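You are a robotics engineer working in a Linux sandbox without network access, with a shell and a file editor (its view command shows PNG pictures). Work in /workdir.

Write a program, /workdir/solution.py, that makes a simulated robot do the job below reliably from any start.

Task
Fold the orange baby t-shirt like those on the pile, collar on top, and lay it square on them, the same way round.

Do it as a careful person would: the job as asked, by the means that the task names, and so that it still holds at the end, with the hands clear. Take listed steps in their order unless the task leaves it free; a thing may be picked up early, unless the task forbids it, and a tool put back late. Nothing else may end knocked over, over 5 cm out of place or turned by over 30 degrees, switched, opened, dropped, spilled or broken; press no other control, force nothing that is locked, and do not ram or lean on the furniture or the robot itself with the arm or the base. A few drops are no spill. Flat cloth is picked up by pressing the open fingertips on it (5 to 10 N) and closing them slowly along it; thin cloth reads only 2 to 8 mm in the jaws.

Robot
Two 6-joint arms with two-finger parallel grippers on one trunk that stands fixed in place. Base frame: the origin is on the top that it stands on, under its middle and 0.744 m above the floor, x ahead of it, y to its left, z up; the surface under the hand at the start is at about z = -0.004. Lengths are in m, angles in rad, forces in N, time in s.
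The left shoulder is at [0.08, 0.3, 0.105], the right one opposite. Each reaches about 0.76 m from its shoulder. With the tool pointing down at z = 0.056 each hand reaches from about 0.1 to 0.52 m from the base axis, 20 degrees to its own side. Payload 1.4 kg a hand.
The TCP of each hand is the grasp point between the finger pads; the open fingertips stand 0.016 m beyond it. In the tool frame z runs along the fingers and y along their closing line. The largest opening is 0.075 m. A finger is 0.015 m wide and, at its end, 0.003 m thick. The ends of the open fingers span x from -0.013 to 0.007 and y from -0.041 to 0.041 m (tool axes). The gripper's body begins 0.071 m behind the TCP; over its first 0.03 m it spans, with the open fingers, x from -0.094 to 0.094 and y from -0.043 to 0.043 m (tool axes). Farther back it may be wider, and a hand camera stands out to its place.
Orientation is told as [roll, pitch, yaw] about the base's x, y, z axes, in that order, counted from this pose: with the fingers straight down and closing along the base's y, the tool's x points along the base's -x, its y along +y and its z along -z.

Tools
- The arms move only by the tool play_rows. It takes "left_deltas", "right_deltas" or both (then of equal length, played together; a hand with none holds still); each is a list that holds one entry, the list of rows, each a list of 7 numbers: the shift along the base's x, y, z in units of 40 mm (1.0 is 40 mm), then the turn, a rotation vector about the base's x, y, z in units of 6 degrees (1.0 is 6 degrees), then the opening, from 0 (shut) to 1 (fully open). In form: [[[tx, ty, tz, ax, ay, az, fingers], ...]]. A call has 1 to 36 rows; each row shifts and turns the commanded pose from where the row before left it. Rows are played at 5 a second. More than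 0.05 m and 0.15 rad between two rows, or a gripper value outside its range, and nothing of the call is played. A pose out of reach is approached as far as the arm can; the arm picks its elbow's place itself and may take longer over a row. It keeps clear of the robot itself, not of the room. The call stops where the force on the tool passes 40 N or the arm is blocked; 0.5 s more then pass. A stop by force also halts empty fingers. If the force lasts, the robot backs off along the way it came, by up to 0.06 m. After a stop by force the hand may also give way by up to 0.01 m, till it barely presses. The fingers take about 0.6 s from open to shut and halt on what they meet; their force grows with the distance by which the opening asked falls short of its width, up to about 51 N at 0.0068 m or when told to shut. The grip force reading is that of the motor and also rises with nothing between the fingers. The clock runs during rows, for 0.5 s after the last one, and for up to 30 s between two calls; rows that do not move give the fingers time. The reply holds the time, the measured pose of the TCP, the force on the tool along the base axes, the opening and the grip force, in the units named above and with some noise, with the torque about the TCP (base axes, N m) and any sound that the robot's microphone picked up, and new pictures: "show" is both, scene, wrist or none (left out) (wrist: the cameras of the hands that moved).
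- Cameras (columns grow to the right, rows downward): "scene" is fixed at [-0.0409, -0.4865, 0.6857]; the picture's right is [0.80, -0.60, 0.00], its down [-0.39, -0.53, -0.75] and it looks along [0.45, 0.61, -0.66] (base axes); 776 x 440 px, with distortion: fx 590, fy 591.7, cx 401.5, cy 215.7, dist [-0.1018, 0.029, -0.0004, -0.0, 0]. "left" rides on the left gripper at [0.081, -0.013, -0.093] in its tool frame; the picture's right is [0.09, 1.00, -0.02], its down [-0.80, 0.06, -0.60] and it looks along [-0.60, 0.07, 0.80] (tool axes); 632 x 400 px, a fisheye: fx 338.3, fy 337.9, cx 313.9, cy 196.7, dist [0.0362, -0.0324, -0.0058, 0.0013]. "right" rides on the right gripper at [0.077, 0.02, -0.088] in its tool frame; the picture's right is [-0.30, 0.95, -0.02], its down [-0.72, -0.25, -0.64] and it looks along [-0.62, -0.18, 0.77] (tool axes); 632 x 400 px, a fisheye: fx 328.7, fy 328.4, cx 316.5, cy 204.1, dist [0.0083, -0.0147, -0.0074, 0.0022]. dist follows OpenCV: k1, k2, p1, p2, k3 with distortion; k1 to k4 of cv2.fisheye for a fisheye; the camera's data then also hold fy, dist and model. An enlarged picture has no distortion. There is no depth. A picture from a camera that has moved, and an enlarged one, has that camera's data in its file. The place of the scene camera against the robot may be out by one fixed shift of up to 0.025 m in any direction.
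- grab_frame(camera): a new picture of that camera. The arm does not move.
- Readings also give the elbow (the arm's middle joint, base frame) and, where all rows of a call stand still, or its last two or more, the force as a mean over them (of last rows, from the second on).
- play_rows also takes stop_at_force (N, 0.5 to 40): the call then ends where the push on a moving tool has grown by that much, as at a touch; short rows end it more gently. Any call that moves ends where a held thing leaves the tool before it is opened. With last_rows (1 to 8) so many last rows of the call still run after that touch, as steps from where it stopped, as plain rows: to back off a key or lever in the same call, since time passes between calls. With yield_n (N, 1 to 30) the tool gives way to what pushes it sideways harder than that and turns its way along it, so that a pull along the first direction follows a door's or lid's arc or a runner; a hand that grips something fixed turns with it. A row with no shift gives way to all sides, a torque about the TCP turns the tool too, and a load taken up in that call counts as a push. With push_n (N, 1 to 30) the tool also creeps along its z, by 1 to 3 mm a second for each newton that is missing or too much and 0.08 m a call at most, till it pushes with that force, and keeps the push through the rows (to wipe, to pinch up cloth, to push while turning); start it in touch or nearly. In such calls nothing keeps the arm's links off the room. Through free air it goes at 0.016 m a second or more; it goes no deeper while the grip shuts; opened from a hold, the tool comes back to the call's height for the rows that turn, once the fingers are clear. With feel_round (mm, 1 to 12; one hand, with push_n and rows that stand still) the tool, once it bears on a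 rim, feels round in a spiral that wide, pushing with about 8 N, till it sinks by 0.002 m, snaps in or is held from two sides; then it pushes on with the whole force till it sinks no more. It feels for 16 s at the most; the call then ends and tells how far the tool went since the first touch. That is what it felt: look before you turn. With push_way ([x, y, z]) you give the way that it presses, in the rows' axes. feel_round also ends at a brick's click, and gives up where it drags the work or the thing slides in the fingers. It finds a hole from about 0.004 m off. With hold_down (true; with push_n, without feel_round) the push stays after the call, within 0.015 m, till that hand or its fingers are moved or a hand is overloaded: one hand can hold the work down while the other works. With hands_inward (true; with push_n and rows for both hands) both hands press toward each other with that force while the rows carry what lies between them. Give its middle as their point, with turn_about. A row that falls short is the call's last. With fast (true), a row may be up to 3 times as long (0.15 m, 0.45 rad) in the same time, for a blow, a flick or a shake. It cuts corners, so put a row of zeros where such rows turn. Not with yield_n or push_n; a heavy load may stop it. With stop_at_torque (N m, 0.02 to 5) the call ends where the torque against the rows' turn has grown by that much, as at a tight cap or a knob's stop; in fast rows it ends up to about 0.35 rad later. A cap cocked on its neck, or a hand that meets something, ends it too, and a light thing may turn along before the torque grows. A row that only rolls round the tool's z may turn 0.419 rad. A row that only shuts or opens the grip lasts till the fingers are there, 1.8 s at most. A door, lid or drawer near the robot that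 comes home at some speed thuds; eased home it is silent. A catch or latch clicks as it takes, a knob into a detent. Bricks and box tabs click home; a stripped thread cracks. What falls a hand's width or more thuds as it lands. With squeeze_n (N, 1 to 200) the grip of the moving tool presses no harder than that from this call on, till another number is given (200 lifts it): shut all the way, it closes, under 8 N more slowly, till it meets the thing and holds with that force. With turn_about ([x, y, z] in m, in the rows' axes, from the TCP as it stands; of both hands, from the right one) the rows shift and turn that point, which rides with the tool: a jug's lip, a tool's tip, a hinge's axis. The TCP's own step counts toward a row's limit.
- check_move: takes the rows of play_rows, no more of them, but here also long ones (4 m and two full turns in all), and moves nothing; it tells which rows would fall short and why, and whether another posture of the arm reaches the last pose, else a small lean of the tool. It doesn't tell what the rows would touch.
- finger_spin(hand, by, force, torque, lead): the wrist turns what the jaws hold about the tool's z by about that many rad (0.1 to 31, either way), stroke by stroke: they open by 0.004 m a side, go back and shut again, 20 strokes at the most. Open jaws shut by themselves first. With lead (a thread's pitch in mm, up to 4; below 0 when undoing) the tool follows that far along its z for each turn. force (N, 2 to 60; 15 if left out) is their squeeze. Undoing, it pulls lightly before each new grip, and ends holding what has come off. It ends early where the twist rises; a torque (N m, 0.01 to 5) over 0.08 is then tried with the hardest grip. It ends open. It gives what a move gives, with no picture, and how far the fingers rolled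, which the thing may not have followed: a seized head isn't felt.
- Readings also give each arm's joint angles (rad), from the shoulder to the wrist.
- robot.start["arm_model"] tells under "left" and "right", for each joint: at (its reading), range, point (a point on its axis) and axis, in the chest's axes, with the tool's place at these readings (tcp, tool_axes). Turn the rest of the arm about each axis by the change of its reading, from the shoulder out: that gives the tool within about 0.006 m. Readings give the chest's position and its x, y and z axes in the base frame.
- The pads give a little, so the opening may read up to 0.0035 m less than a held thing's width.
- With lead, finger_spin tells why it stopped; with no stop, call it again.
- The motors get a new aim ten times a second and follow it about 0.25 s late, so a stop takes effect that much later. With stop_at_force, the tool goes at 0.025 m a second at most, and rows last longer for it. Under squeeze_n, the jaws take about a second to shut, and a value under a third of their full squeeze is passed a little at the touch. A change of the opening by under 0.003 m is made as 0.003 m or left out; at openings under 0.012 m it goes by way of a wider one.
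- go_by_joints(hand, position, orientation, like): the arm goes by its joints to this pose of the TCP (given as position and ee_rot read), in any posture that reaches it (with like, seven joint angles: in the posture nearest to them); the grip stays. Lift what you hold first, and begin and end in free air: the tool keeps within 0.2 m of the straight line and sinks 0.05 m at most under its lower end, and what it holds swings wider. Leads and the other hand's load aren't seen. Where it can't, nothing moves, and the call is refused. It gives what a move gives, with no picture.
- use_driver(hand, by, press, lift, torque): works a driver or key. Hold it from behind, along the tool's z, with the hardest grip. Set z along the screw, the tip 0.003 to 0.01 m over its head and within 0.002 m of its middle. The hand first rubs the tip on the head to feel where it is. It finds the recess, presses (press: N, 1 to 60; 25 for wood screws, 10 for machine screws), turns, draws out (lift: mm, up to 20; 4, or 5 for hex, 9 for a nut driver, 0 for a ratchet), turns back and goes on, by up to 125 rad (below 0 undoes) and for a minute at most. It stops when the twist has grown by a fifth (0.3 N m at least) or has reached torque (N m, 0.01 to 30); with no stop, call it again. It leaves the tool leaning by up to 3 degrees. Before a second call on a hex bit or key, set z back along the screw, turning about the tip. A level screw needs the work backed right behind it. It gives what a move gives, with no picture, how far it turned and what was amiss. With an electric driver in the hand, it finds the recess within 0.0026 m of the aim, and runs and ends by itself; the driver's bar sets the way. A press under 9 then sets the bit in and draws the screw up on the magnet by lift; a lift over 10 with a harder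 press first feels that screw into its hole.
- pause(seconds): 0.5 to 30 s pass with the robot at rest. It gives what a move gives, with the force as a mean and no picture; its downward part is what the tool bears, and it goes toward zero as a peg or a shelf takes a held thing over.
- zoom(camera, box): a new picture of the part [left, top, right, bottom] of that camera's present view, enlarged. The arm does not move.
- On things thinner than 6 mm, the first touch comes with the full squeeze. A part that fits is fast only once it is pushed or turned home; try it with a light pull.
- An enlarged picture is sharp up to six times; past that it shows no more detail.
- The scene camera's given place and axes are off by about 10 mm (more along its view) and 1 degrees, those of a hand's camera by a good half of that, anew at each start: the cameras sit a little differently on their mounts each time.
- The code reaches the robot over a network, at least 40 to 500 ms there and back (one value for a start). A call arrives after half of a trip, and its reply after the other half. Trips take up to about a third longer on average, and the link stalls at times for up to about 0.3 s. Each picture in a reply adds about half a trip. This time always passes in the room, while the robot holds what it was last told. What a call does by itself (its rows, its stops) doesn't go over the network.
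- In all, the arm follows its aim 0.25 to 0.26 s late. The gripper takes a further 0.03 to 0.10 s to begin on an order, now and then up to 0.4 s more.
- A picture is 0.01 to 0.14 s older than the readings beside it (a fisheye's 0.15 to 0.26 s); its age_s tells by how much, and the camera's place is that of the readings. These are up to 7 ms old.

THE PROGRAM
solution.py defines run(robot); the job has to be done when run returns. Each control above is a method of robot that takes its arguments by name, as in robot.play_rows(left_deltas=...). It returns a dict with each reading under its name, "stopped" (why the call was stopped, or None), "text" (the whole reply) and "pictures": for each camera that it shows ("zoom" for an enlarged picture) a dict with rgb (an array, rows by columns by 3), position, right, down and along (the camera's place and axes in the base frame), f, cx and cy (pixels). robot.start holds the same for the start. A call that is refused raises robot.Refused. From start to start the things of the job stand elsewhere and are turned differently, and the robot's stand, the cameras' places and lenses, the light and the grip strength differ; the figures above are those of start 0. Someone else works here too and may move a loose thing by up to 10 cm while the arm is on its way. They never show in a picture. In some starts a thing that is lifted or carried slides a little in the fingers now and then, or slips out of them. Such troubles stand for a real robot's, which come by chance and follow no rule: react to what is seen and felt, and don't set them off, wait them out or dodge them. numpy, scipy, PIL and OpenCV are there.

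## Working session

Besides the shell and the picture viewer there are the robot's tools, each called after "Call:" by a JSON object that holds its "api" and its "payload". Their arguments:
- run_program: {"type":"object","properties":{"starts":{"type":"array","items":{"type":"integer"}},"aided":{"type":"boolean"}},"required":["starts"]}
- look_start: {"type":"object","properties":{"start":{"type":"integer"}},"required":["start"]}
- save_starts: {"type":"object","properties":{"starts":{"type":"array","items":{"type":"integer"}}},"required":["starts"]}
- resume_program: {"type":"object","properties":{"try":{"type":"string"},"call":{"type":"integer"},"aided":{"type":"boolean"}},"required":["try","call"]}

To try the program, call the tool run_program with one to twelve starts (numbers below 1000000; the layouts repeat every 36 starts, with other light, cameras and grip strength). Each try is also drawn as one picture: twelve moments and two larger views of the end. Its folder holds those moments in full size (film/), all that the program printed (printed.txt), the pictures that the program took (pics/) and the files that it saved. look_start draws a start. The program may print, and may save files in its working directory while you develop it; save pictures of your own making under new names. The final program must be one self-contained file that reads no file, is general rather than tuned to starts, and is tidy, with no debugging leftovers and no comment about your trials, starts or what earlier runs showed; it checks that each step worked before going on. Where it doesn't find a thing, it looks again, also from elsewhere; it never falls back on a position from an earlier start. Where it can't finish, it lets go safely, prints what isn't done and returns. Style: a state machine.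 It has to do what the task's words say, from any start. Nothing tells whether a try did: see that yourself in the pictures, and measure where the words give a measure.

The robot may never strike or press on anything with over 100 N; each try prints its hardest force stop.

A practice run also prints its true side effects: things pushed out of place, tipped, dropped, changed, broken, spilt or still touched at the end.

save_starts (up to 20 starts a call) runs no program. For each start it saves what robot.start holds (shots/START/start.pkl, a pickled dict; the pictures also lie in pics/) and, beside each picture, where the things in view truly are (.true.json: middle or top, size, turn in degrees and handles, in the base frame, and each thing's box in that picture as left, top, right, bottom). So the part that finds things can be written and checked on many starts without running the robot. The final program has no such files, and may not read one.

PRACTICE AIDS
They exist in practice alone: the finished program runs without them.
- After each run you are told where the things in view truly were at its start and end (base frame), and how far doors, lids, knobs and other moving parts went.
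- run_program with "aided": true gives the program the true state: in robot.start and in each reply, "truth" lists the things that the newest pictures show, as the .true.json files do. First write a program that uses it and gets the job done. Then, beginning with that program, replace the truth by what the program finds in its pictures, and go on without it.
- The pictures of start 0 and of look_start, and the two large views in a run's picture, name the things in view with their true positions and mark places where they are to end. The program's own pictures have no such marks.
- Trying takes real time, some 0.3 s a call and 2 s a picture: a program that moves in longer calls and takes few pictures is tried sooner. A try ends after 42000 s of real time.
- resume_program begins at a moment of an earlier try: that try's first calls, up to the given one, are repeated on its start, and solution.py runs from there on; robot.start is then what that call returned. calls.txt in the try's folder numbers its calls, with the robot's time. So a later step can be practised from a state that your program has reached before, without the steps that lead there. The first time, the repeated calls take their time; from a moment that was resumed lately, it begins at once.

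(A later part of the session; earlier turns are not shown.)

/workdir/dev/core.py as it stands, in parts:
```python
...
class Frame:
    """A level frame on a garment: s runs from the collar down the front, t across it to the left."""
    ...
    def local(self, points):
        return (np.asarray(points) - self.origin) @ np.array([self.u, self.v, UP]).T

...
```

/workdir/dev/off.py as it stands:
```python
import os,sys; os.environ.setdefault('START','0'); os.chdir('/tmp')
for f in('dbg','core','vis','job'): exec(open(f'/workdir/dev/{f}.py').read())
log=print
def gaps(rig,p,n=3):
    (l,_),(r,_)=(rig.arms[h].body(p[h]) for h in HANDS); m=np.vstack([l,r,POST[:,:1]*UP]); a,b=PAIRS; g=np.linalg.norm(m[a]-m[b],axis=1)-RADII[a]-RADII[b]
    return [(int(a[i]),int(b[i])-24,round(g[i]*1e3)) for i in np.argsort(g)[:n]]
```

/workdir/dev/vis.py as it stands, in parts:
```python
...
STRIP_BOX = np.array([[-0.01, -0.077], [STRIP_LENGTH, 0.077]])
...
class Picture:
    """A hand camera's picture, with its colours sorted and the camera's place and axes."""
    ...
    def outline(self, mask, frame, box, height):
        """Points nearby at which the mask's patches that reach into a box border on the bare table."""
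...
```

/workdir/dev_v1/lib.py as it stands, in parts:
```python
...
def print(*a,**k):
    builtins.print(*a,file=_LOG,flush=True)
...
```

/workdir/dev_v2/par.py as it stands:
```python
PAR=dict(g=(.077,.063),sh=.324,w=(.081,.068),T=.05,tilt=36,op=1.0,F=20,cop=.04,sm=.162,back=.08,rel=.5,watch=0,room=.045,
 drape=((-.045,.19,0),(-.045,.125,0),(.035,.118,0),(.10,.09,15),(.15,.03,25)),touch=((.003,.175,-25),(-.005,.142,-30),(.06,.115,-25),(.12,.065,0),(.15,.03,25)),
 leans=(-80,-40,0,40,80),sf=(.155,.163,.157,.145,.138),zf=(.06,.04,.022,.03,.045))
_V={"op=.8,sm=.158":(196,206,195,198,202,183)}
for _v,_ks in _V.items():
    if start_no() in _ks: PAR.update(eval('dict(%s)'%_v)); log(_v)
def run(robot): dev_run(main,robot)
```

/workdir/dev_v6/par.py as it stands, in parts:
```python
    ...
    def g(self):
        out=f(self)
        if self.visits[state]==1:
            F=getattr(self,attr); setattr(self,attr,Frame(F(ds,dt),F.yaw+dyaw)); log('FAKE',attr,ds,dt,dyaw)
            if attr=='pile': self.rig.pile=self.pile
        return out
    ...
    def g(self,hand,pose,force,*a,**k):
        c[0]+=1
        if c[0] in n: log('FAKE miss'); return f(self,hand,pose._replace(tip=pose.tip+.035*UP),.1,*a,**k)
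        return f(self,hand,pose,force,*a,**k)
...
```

Call:
{"api": "run_program", "payload": {"starts": [705,741,777,689,725,742,778,732,695,731,708,702], "aided": true}}

```text
start 705: the program ran to its end; ended at 159 s after 90 calls; force stops 0; side effects: none; picture: runs/060_start705/film.png
truly, at the start (base frame, m): orange baby t-shirt middle [0.286, 0.005, -0.002], its own corners (two of the hem, then the upper outer ends) [[0.41, -0.185, -0.002], [0.503, 0.068, 0.0], [0.276, 0.231, -0.001], [0.132, -0.161, -0.001]], the middle of its top edge [0.135, 0.06, -0.002], 100% lying open; folded blue baby t-shirt middle [0.246, 0.398, 0.046], turned 108.0 degrees; folded yellow baby t-shirt middle [0.244, 0.388, 0.026], turned 110.0 degrees; folded green baby t-shirt middle [0.247, 0.396, 0.006], turned 107.0 degrees
truly, at the end (base frame, m): orange baby t-shirt middle [0.259, 0.4, 0.067], its own corners (two of the hem, then the upper outer ends) [[0.191, 0.321, 0.064], [0.153, 0.425, 0.066], [0.27, 0.349, 0.065], [0.234, 0.407, 0.065]], the middle of its top edge [0.18, 0.372, 0.062], 29% lying open; folded blue baby t-shirt middle [0.246, 0.398, 0.046], turned 108.0 degrees; folded yellow baby t-shirt middle [0.244, 0.388, 0.026], turned 110.0 degrees; folded green baby t-shirt middle [0.247, 0.396, 0.006], turned 107.0 degrees
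The shirt is folded and lies on the pile.

start 741: the program ran to its end; ended at 158 s after 90 calls; force stops 0; side effects: none; picture: runs/060_start741/film.png
truly, at the start (base frame, m): orange baby t-shirt middle [0.286, 0.005, -0.002], its own corners (two of the hem, then the upper outer ends) [[0.41, -0.185, -0.002], [0.503, 0.068, 0.0], [0.276, 0.231, -0.001], [0.132, -0.161, -0.001]], the middle of its top edge [0.135, 0.06, -0.002], 100% lying open; folded blue baby t-shirt middle [0.246, 0.398, 0.046], turned 108.0 degrees; folded yellow baby t-shirt middle [0.244, 0.388, 0.026], turned 110.0 degrees; folded green baby t-shirt middle [0.247, 0.396, 0.006], turned 107.0 degrees
truly, at the end (base frame, m): orange baby t-shirt middle [0.261, 0.404, 0.07], its own corners (two of the hem, then the upper outer ends) [[0.211, 0.325, 0.063], [0.188, 0.418, 0.061], [0.261, 0.352, 0.069], [0.214, 0.428, 0.076]], the middle of its top edge [0.176, 0.391, 0.059], 27% lying open; folded blue baby t-shirt middle [0.246, 0.398, 0.046], turned 108.0 degrees; folded yellow baby t-shirt middle [0.244, 0.388, 0.026], turned 110.0 degrees; folded green baby t-shirt middle [0.247, 0.396, 0.006], turned 107.0 degrees
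The shirt is folded and lies on the pile.

start 777: the program ran to its end; ended at 150 s after 90 calls; force stops 0; side effects: none; picture: runs/060_start777/film.png
truly, at the start (base frame, m): orange baby t-shirt middle [0.286, 0.005, -0.002], its own corners (two of the hem, then the upper outer ends) [[0.41, -0.185, -0.002], [0.503, 0.068, 0.0], [0.276, 0.231, -0.001], [0.132, -0.161, -0.001]], the middle of its top edge [0.135, 0.06, -0.002], 100% lying open; folded blue baby t-shirt middle [0.246, 0.398, 0.046], turned 108.0 degrees; folded yellow baby t-shirt middle [0.244, 0.388, 0.026], turned 110.0 degrees; folded green baby t-shirt middle [0.247, 0.396, 0.006], turned 107.0 degrees
truly, at the end (base frame, m): orange baby t-shirt middle [0.258, 0.4, 0.068], its own corners (two of the hem, then the upper outer ends) [[0.212, 0.311, 0.062], [0.189, 0.429, 0.063], [0.22, 0.384, 0.061], [0.205, 0.392, 0.064]], the middle of its top edge [0.174, 0.377, 0.058], 32% lying open; folded blue baby t-shirt middle [0.246, 0.398, 0.046], turned 108.0 degrees; folded yellow baby t-shirt middle [0.244, 0.388, 0.026], turned 110.0 degrees
The shirt is folded and lies on the pile.

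start 689: the program ran to its end; ended at 152 s after 90 calls; force stops 0; side effects: none; picture: runs/060_start689/film.png
truly, at the start (base frame, m): orange baby t-shirt middle [0.323, 0.02, -0.003], its own corners (two of the hem, then the upper outer ends) [[0.506, -0.113, -0.003], [0.503, 0.156, -0.001], [0.233, 0.229, -0.002], [0.237, -0.189, -0.002]], the middle of its top edge [0.162, 0.019, -0.003], 100% lying open; folded blue baby t-shirt middle [0.248, 0.405, 0.045], turned 122.0 degrees; folded yellow baby t-shirt middle [0.248, 0.399, 0.025], turned 123.0 degrees; folded green baby t-shirt middle [0.25, 0.406, 0.005], turned 120.0 degrees
truly, at the end (base frame, m): orange baby t-shirt middle [0.259, 0.412, 0.067], its own corners (two of the hem, then the upper outer ends) [[0.225, 0.341, 0.061], [0.193, 0.429, 0.057], [0.276, 0.366, 0.065], [0.198, 0.392, 0.059]], the middle of its top edge [0.175, 0.372, 0.057], 30% lying open; folded blue baby t-shirt middle [0.248, 0.405, 0.045], turned 122.0 degrees; folded yellow baby t-shirt middle [0.248, 0.399, 0.025], turned 123.0 degrees; folded green baby t-shirt middle [0.25, 0.406, 0.005], turned 120.0 degrees
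The shirt is folded and lies on the pile.

start 725: the program ran to its end; ended at 163 s after 90 calls; force stops 0; side effects: none; picture: runs/060_start725/film.png
truly, at the start (base frame, m): orange baby t-shirt middle [0.323, 0.02, -0.003], its own corners (two of the hem, then the upper outer ends) [[0.506, -0.113, -0.003], [0.503, 0.156, -0.001], [0.233, 0.229, -0.002], [0.237, -0.189, -0.002]], the middle of its top edge [0.162, 0.019, -0.003], 100% lying open; folded blue baby t-shirt middle [0.248, 0.405, 0.045], turned 122.0 degrees; folded yellow baby t-shirt middle [0.248, 0.399, 0.025], turned 123.0 degrees; folded green baby t-shirt middle [0.25, 0.406, 0.005], turned 120.0 degrees
truly, at the end (base frame, m): orange baby t-shirt middle [0.264, 0.412, 0.067], its own corners (two of the hem, then the upper outer ends) [[0.223, 0.33, 0.066], [0.172, 0.409, 0.063], [0.283, 0.363, 0.065], [0.222, 0.412, 0.069]], the middle of its top edge [0.185, 0.368, 0.057], 28% lying open; folded blue baby t-shirt middle [0.248, 0.405, 0.045], turned 122.0 degrees
The shirt is folded and lies on the pile.

start 742: the program ran to its end; ended at 181 s after 90 calls; force stops 0; side effects: none; picture: runs/060_start742/film.png
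truly, at the start (base frame, m): orange baby t-shirt middle [0.255, -0.032, -0.002], its own corners (two of the hem, then the upper outer ends) [[0.466, -0.116, -0.003], [0.397, 0.145, 0.0], [0.117, 0.148, -0.002], [0.224, -0.257, -0.002]], the middle of its top edge [0.1, -0.073, -0.003], 100% lying open; folded blue baby t-shirt middle [0.238, 0.324, 0.045], turned 77.0 degrees; folded yellow baby t-shirt middle [0.234, 0.329, 0.025], turned 78.0 degrees; folded green baby t-shirt middle [0.241, 0.334, 0.005], turned 75.0 degrees
truly, at the end (base frame, m): orange baby t-shirt middle [0.255, 0.322, 0.068], its own corners (two of the hem, then the upper outer ends) [[0.181, 0.315, 0.068], [0.182, 0.36, 0.063], [0.243, 0.275, 0.065], [0.228, 0.364, 0.069]], the middle of its top edge [0.171, 0.349, 0.057], 26% lying open; folded blue baby t-shirt middle [0.238, 0.324, 0.045], turned 77.0 degrees
The shirt is folded and lies on the pile.

start 778: the program ran to its end; ended at 168 s after 90 calls; force stops 0; side effects: none; picture: runs/060_start778/film.png
truly, at the start (base frame, m): orange baby t-shirt middle [0.255, -0.032, -0.002], its own corners (two of the hem, then the upper outer ends) [[0.466, -0.116, -0.003], [0.397, 0.145, 0.0], [0.117, 0.148, -0.002], [0.224, -0.257, -0.002]], the middle of its top edge [0.1, -0.073, -0.003], 100% lying open; folded blue baby t-shirt middle [0.238, 0.324, 0.045], turned 77.0 degrees; folded yellow baby t-shirt middle [0.234, 0.329, 0.025], turned 78.0 degrees; folded green baby t-shirt middle [0.241, 0.334, 0.005], turned 75.0 degrees
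truly, at the end (base frame, m): orange baby t-shirt middle [0.254, 0.323, 0.068], its own corners (two of the hem, then the upper outer ends) [[0.174, 0.304, 0.061], [0.18, 0.361, 0.063], [0.238, 0.267, 0.067], [0.221, 0.376, 0.069]], the middle of its top edge [0.168, 0.35, 0.058], 27% lying open; folded blue baby t-shirt middle [0.238, 0.324, 0.045], turned 77.0 degrees; folded yellow baby t-shirt middle [0.234, 0.329, 0.025], turned 78.0 degrees; folded green baby t-shirt middle [0.241, 0.334, 0.005], turned 75.0 degrees
The shirt is folded and lies on the pile.

start 732: the program ran to its end; ended at 151 s after 90 calls; force stops 0; side effects: none; picture: runs/060_start732/film.png
truly, at the start (base frame, m): orange baby t-shirt middle [0.292, -0.086, -0.007], its own corners (two of the hem, then the upper outer ends) [[0.48, -0.213, -0.007], [0.468, 0.056, -0.005], [0.196, 0.119, -0.007], [0.214, -0.298, -0.006]], the middle of its top edge [0.131, -0.093, -0.008], 100% lying open; folded blue baby t-shirt middle [0.269, 0.312, 0.041], turned 64.0 degrees
truly, at the end (base frame, m): orange baby t-shirt middle [0.281, 0.312, 0.062], its own corners (two of the hem, then the upper outer ends) [[0.215, 0.334, 0.063], [0.242, 0.404, 0.058], [0.241, 0.28, 0.06], [0.259, 0.328, 0.06]], the middle of its top edge [0.2, 0.349, 0.052], 29% lying open
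The shirt is folded and lies on the pile.

start 695: the program ran to its end; ended at 167 s after 91 calls; force stops 0; side effects: none; picture: runs/060_start695/film.png
truly, at the start (base frame, m): orange baby t-shirt middle [0.373, 0.111, -0.004], its own corners (two of the hem, then the upper outer ends) [[0.553, -0.027, -0.005], [0.557, 0.242, -0.002], [0.289, 0.322, -0.004], [0.282, -0.096, -0.004]], the middle of its top edge [0.212, 0.114, -0.005], 100% lying open; folded blue baby t-shirt middle [0.328, 0.557, 0.043], turned 51.0 degrees; folded yellow baby t-shirt middle [0.324, 0.555, 0.023], turned 52.0 degrees; folded green baby t-shirt middle [0.332, 0.555, 0.003], turned 49.0 degrees
truly, at the end (base frame, m): orange baby t-shirt middle [0.333, 0.548, 0.065], its own corners (two of the hem, then the upper outer ends) [[0.255, 0.577, 0.063], [0.297, 0.631, 0.058], [0.312, 0.508, 0.062], [0.316, 0.61, 0.068]], the middle of its top edge [0.259, 0.606, 0.055], 29% lying open
The shirt is folded and lies on the pile.

start 731: the program ran to its end; ended at 159 s after 91 calls; force stops 0; side effects: none; picture: runs/060_start731/film.png
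truly, at the start (base frame, m): orange baby t-shirt middle [0.373, 0.111, -0.004], its own corners (two of the hem, then the upper outer ends) [[0.553, -0.027, -0.005], [0.557, 0.242, -0.002], [0.289, 0.322, -0.004], [0.282, -0.096, -0.004]], the middle of its top edge [0.212, 0.114, -0.005], 100% lying open; folded blue baby t-shirt middle [0.328, 0.557, 0.043], turned 51.0 degrees; folded yellow baby t-shirt middle [0.324, 0.555, 0.023], turned 52.0 degrees; folded green baby t-shirt middle [0.332, 0.555, 0.003], turned 49.0 degrees
truly, at the end (base frame, m): orange baby t-shirt middle [0.335, 0.552, 0.064], its own corners (two of the hem, then the upper outer ends) [[0.266, 0.579, 0.062], [0.33, 0.654, 0.064], [0.317, 0.518, 0.063], [0.315, 0.613, 0.064]], the middle of its top edge [0.26, 0.619, 0.053], 31% lying open
The shirt is folded and lies on the pile.

start 708: the program ran to its end; ended at 169 s after 96 calls; force stops 0; side effects: none; picture: runs/060_start708/film.png
truly, at the start (base frame, m): orange baby t-shirt middle [0.258, 0.062, -0.001], its own corners (two of the hem, then the upper outer ends) [[0.361, -0.139, -0.001], [0.48, 0.102, 0.001], [0.272, 0.289, 0.0], [0.086, -0.086, 0.0]], the middle of its top edge [0.113, 0.134, -0.002], 100% lying open; folded blue baby t-shirt middle [0.559, 0.287, 0.047], turned 16.0 degrees; folded yellow baby t-shirt middle [0.555, 0.288, 0.027], turned 17.0 degrees; folded green baby t-shirt middle [0.562, 0.283, 0.007], turned 15.0 degrees
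truly, at the end (base frame, m): orange baby t-shirt middle [0.566, 0.272, 0.068], its own corners (two of the hem, then the upper outer ends) [[0.487, 0.325, 0.062], [0.589, 0.368, 0.063], [0.528, 0.26, 0.066], [0.587, 0.317, 0.068]], the middle of its top edge [0.536, 0.362, 0.059], 30% lying open; folded blue baby t-shirt middle [0.559, 0.287, 0.047], turned 16.0 degrees; folded yellow baby t-shirt middle [0.555, 0.288, 0.027], turned 17.0 degrees; folded green baby t-shirt middle [0.562, 0.283, 0.007], turned 15.0 degrees
The shirt is folded and lies on the pile.

start 702: the program ran to its end; ended at 175 s after 90 calls; force stops 0; side effects: none; picture: runs/060_start702/film.png
truly, at the start (base frame, m): orange baby t-shirt middle [0.266, 0.055, 0.0], its own corners (two of the hem, then the upper outer ends) [[0.425, -0.106, 0.0], [0.466, 0.16, 0.002], [0.211, 0.275, 0.001], [0.147, -0.138, 0.001]], the middle of its top edge [0.107, 0.08, 0.0], 100% lying open; folded blue baby t-shirt middle [0.204, 0.494, 0.048], turned 57.0 degrees; folded yellow baby t-shirt middle [0.201, 0.492, 0.028], turned 58.0 degrees; folded green baby t-shirt middle [0.209, 0.493, 0.008], turned 56.0 degrees
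truly, at the end (base frame, m): orange baby t-shirt middle [0.214, 0.49, 0.07], its own corners (two of the hem, then the upper outer ends) [[0.124, 0.518, 0.075], [0.153, 0.579, 0.069], [0.176, 0.449, 0.077], [0.205, 0.521, 0.069]], the middle of its top edge [0.146, 0.53, 0.069], 28% lying open
The shirt is folded and lies on the pile.
```

```bash
cd /workdir && python3 dev/ev.py 060 6 230 | sed 's/ pe \[[^]]*\]//'
```

```text
689(5) 1 0 t 102 162,150,135 w 8.4 seen [-3,11,5,-5] | hem -53,-42 -34,49 sl 3,-48 -49,15 n -79,11 c 13,0 top 31
695(11) 1 -60 d 87 146,135,120 w 6.5 seen [-3,5,2,-11] | hem -69,-30 -71,38 sl 18,-48 -43,34 n -84,-5 c 10,-4 top 30
702(18) 1 0 d 87 142,139,135 w 6.3 seen [-6,-4,2,-5] | hem -81,-24 -90,43 sl 0,-54 -15,23 n -69,-2 c 10,2 top 32 blue[1,1,0,0]
705(21) 1 0 t 102 145,144,143 w 8.9 seen [-9,8,5,-5] | hem -76,-56 -80,54 sl 8,-54 -9,12 n -71,-4 c 13,-2 top 28
708(24) 1 -60 d 87 153,153,152 w 6.7 seen [-3,2,8,4] | hem -56,-59 -70,51 sl 17,-37 -21,35 n -78,-1 c 16,3 top 37
725(5) 1 0 t 102 149,145,140 w 6.9 seen [-6,8,8,-8] | hem -61,-50 -62,44 sl 7,-54 -18,20 n -73,2 c 17,-3 top 31
731(11) 1 -60 d 87 156,149,139 w 8.6 seen [3,-1,2,4] | hem -62,-22 -59,77 sl 16,-37 -45,35 n -92,5 c 9,1 top 32
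732(12) 1 0 t 102 142,137,129 w 7.0 seen [-6,-4,5,1] | hem -58,-4 -65,71 sl -11,-41 -16,10 n -78,3 c 11,5 top 28
741(21) 1 0 t 102 156,144,129 w 7.5 seen [-9,8,5,-8] | hem -56,-59 -49,37 sl 0,-48 -21,38 n -69,15 c 16,1 top 33
742(22) 1 0 t 102 145,136,124 w 7.0 seen [-9,-4,5,-11] | hem -54,-22 -63,22 sl 16,-47 -19,37 n -71,9 c 17,2 top 30
777(21) 1 0 t 102 161,154,145 w 7.0 seen [-12,14,2,1] | hem -59,-72 -45,47 sl -29,-5 -41,7 n -75,2 c 12,-2 top 33
778(22) 1 0 t 102 153,140,124 w 7.2 seen [-3,2,5,-11] | hem -58,-34 -65,23 sl 13,-56 -28,47 n -74,10 c 16,3 top 30
```

View /workdir/dev/m.png

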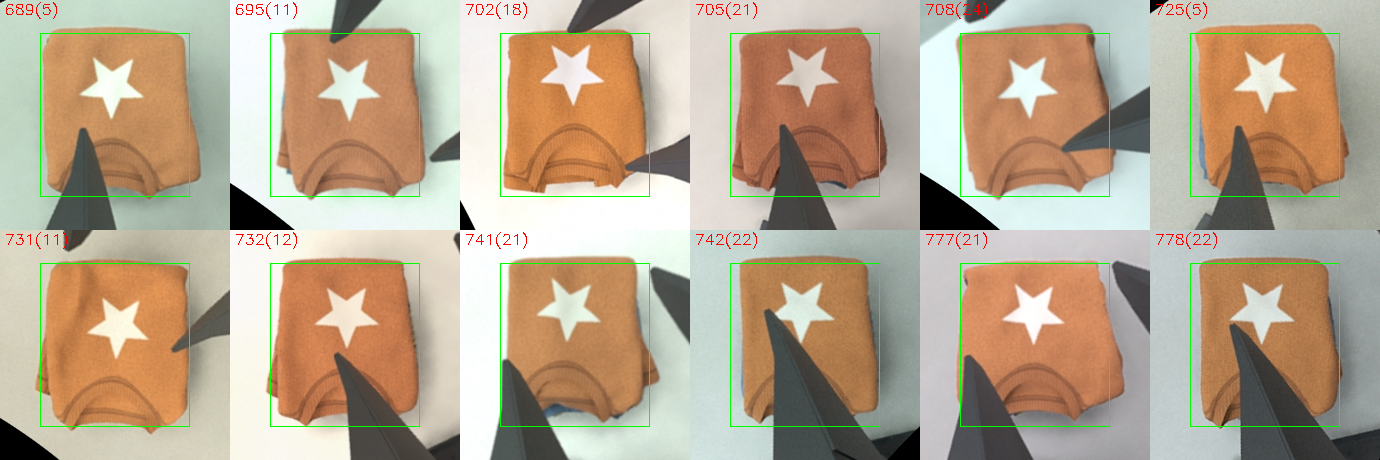

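```bash
cd /workdir && rm -rf dev_v7; mkdir dev_v7; cp dev/{core,vis,job,par,dbg}.py dev_v7/; cat > /tmp/a.py <<'E'
exec(open('/workdir/dev/off.py').read()); import glob
d=pickle.load(open(sorted(glob.glob('/workdir/runs/060_start742/*check_stack_left.pkl'))[-1],'rb'))
for t in d['truth'][:2]: print({k:v for k,v in t.items() if k not in('own_corners','neck','box','centre')})
A=[]
for d0 in sorted(glob.glob('/workdir/runs/05[4789]_*')+glob.glob('/workdir/runs/060_*')):
    L=open(d0+'/log.txt').read().split('\n'); g=lambda key:([l for l in L if l.startswith(key)] or [''])[-1].split()
    if not g('seen'): continue
    S=pickle.load(open(d0+'/states.pkl','rb')); j=S[max(S)][0]
    st=eval(g('strip')[1]); se=eval(g('seen')[1]); e=np.array(eval(g('end')[1])); r=g('shut r'); c=np.array(eval(g('strip')[2]))
    d=pickle.load(open(sorted(glob.glob(d0+'/*_check_strip_left.pkl'))[-1],'rb')); p=Picture(d['pic'],d['pose']); F=Frame([.16,.075,d['table']],-22); s,t,_=F.local(p.outline(p.orange,F,STRIP_BOX,.006)).T; ed=[np.median(t[(abs(s-.29)<.04)&(sd*t>.03)])*1e3 for sd in(1,-1)]
    A.append([*st[1:],163+se[1]+se[3],e[1,1]-e[0,1],*ed,float(r[2]),eval(r[3])[1],eval(r[3])[2],j['tilts']['right'],c[0,1],c[1,1]])
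A=np.array(A); print('sh mid hem W spread eL eR wR dy dz tilt c0 c1'); print(len(A),A.mean(0).round(1),A.std(0).round(1),np.percentile(A[:,3],[0,10,50,90,100]),sep='\n'); print(np.corrcoef(A.T)[[2,3,4]].round(2))
E
python3 /tmp/a.py
```

```text
{'name': 'orange baby t-shirt', 'corners': [[0.157, 0.267, 0.068], [0.315, 0.249, 0.062], [0.343, 0.377, 0.061], [0.183, 0.408, 0.065]], 'top_z': 0.086, 'lies_open': 0.26}
{'name': 'folded blue baby t-shirt', 'size': [0.163, 0.178, 0.02], 'yaw': 77.0, 'tilt': 0, 'foot_top_z': [0.035, 0.056]}
sh mid hem W spread eL eR wR dy dz tilt c0 c1
48
[150.1 142.7 132.8 158.2  69.1  52.1 -83.    3.4  -1.4  -1.5   8.6 -12.9   6.1]
[ 5.9  5.2  8.1  7.7 22.7  4.9  4.5  0.8  1.2  4.4  9.2 10.3 10. ]
[145. 148. 157. 169. 178.]
[[ 0.16  0.78  1.    0.47  0.62  0.65 -0.63  0.33 -0.14  0.32 -0.36 -0.49  0.72]
 [ 0.6   0.71  0.47  1.    0.64  0.33 -0.32  0.04 -0.12  0.3  -0.08 -0.21  0.37]
 [ 0.34  0.63  0.62  0.64  1.    0.43 -0.46  0.13 -0.21  0.32  0.01 -0.18  0.68]]
```

```bash
cd /workdir && cat dev/final.sh && cat dev/par.py && bash dev/final.sh && wc solution.py && grep -nE 'log\(|D\.|true_top|#DEV|truth' solution.py; awk 'length>120' solution.py; python -m pyflakes solution.py 2>&1 | head
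```

```text
cd /workdir; cat dev/core.py dev/vis.py dev/job.py | grep -v '#DEV' > solution.py; python3 -m py_compile solution.py
def fake(state,attr,ds,dt,dyaw=0):
    f=getattr(Job,state)
    @functools.wraps(f)
    def g(self):
        out=f(self)
        if self.visits[state]==1:
            F=getattr(self,attr); setattr(self,attr,Frame(F(ds,dt),F.yaw+dyaw)); log('FAKE',attr,ds,dt,dyaw)
            if attr=='pile': self.rig.pile=self.pile
        return out
    setattr(Job,state,g)
def miss(n):
    f=Rig.pinch; c=[0]
    def g(self,hand,pose,force,*a,**k):
        c[0]+=1
        if c[0] in n: log('FAKE miss'); return f(self,hand,pose._replace(tip=pose.tip+.035*UP),.1,*a,**k)
        return f(self,hand,pose,force,*a,**k)
    Rig.pinch=g
def slip(state,hand):
    f=Rig.move; c=[0]
    def g(self,*a,**k):
        f(self,*a,**k)
        if D.tag==state and not c[0]:
            c[0]=1; log('FAKE slip'); self.play([{}]*2,[{hand:.5},{hand:0}])
    Rig.move=g
_V={}
for _v,_ks in _V.items():
    if start_no() in _ks: exec(_v); log(_v)
main=run
def run(robot): dev_run(main,robot)
 1089  7282 59888 solution.py
514:            tint = np.log(image / white)
517:        red, green, blue = np.moveaxis(np.log(image / white), 2, 0)
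python3.13: No module named pyflakes
```

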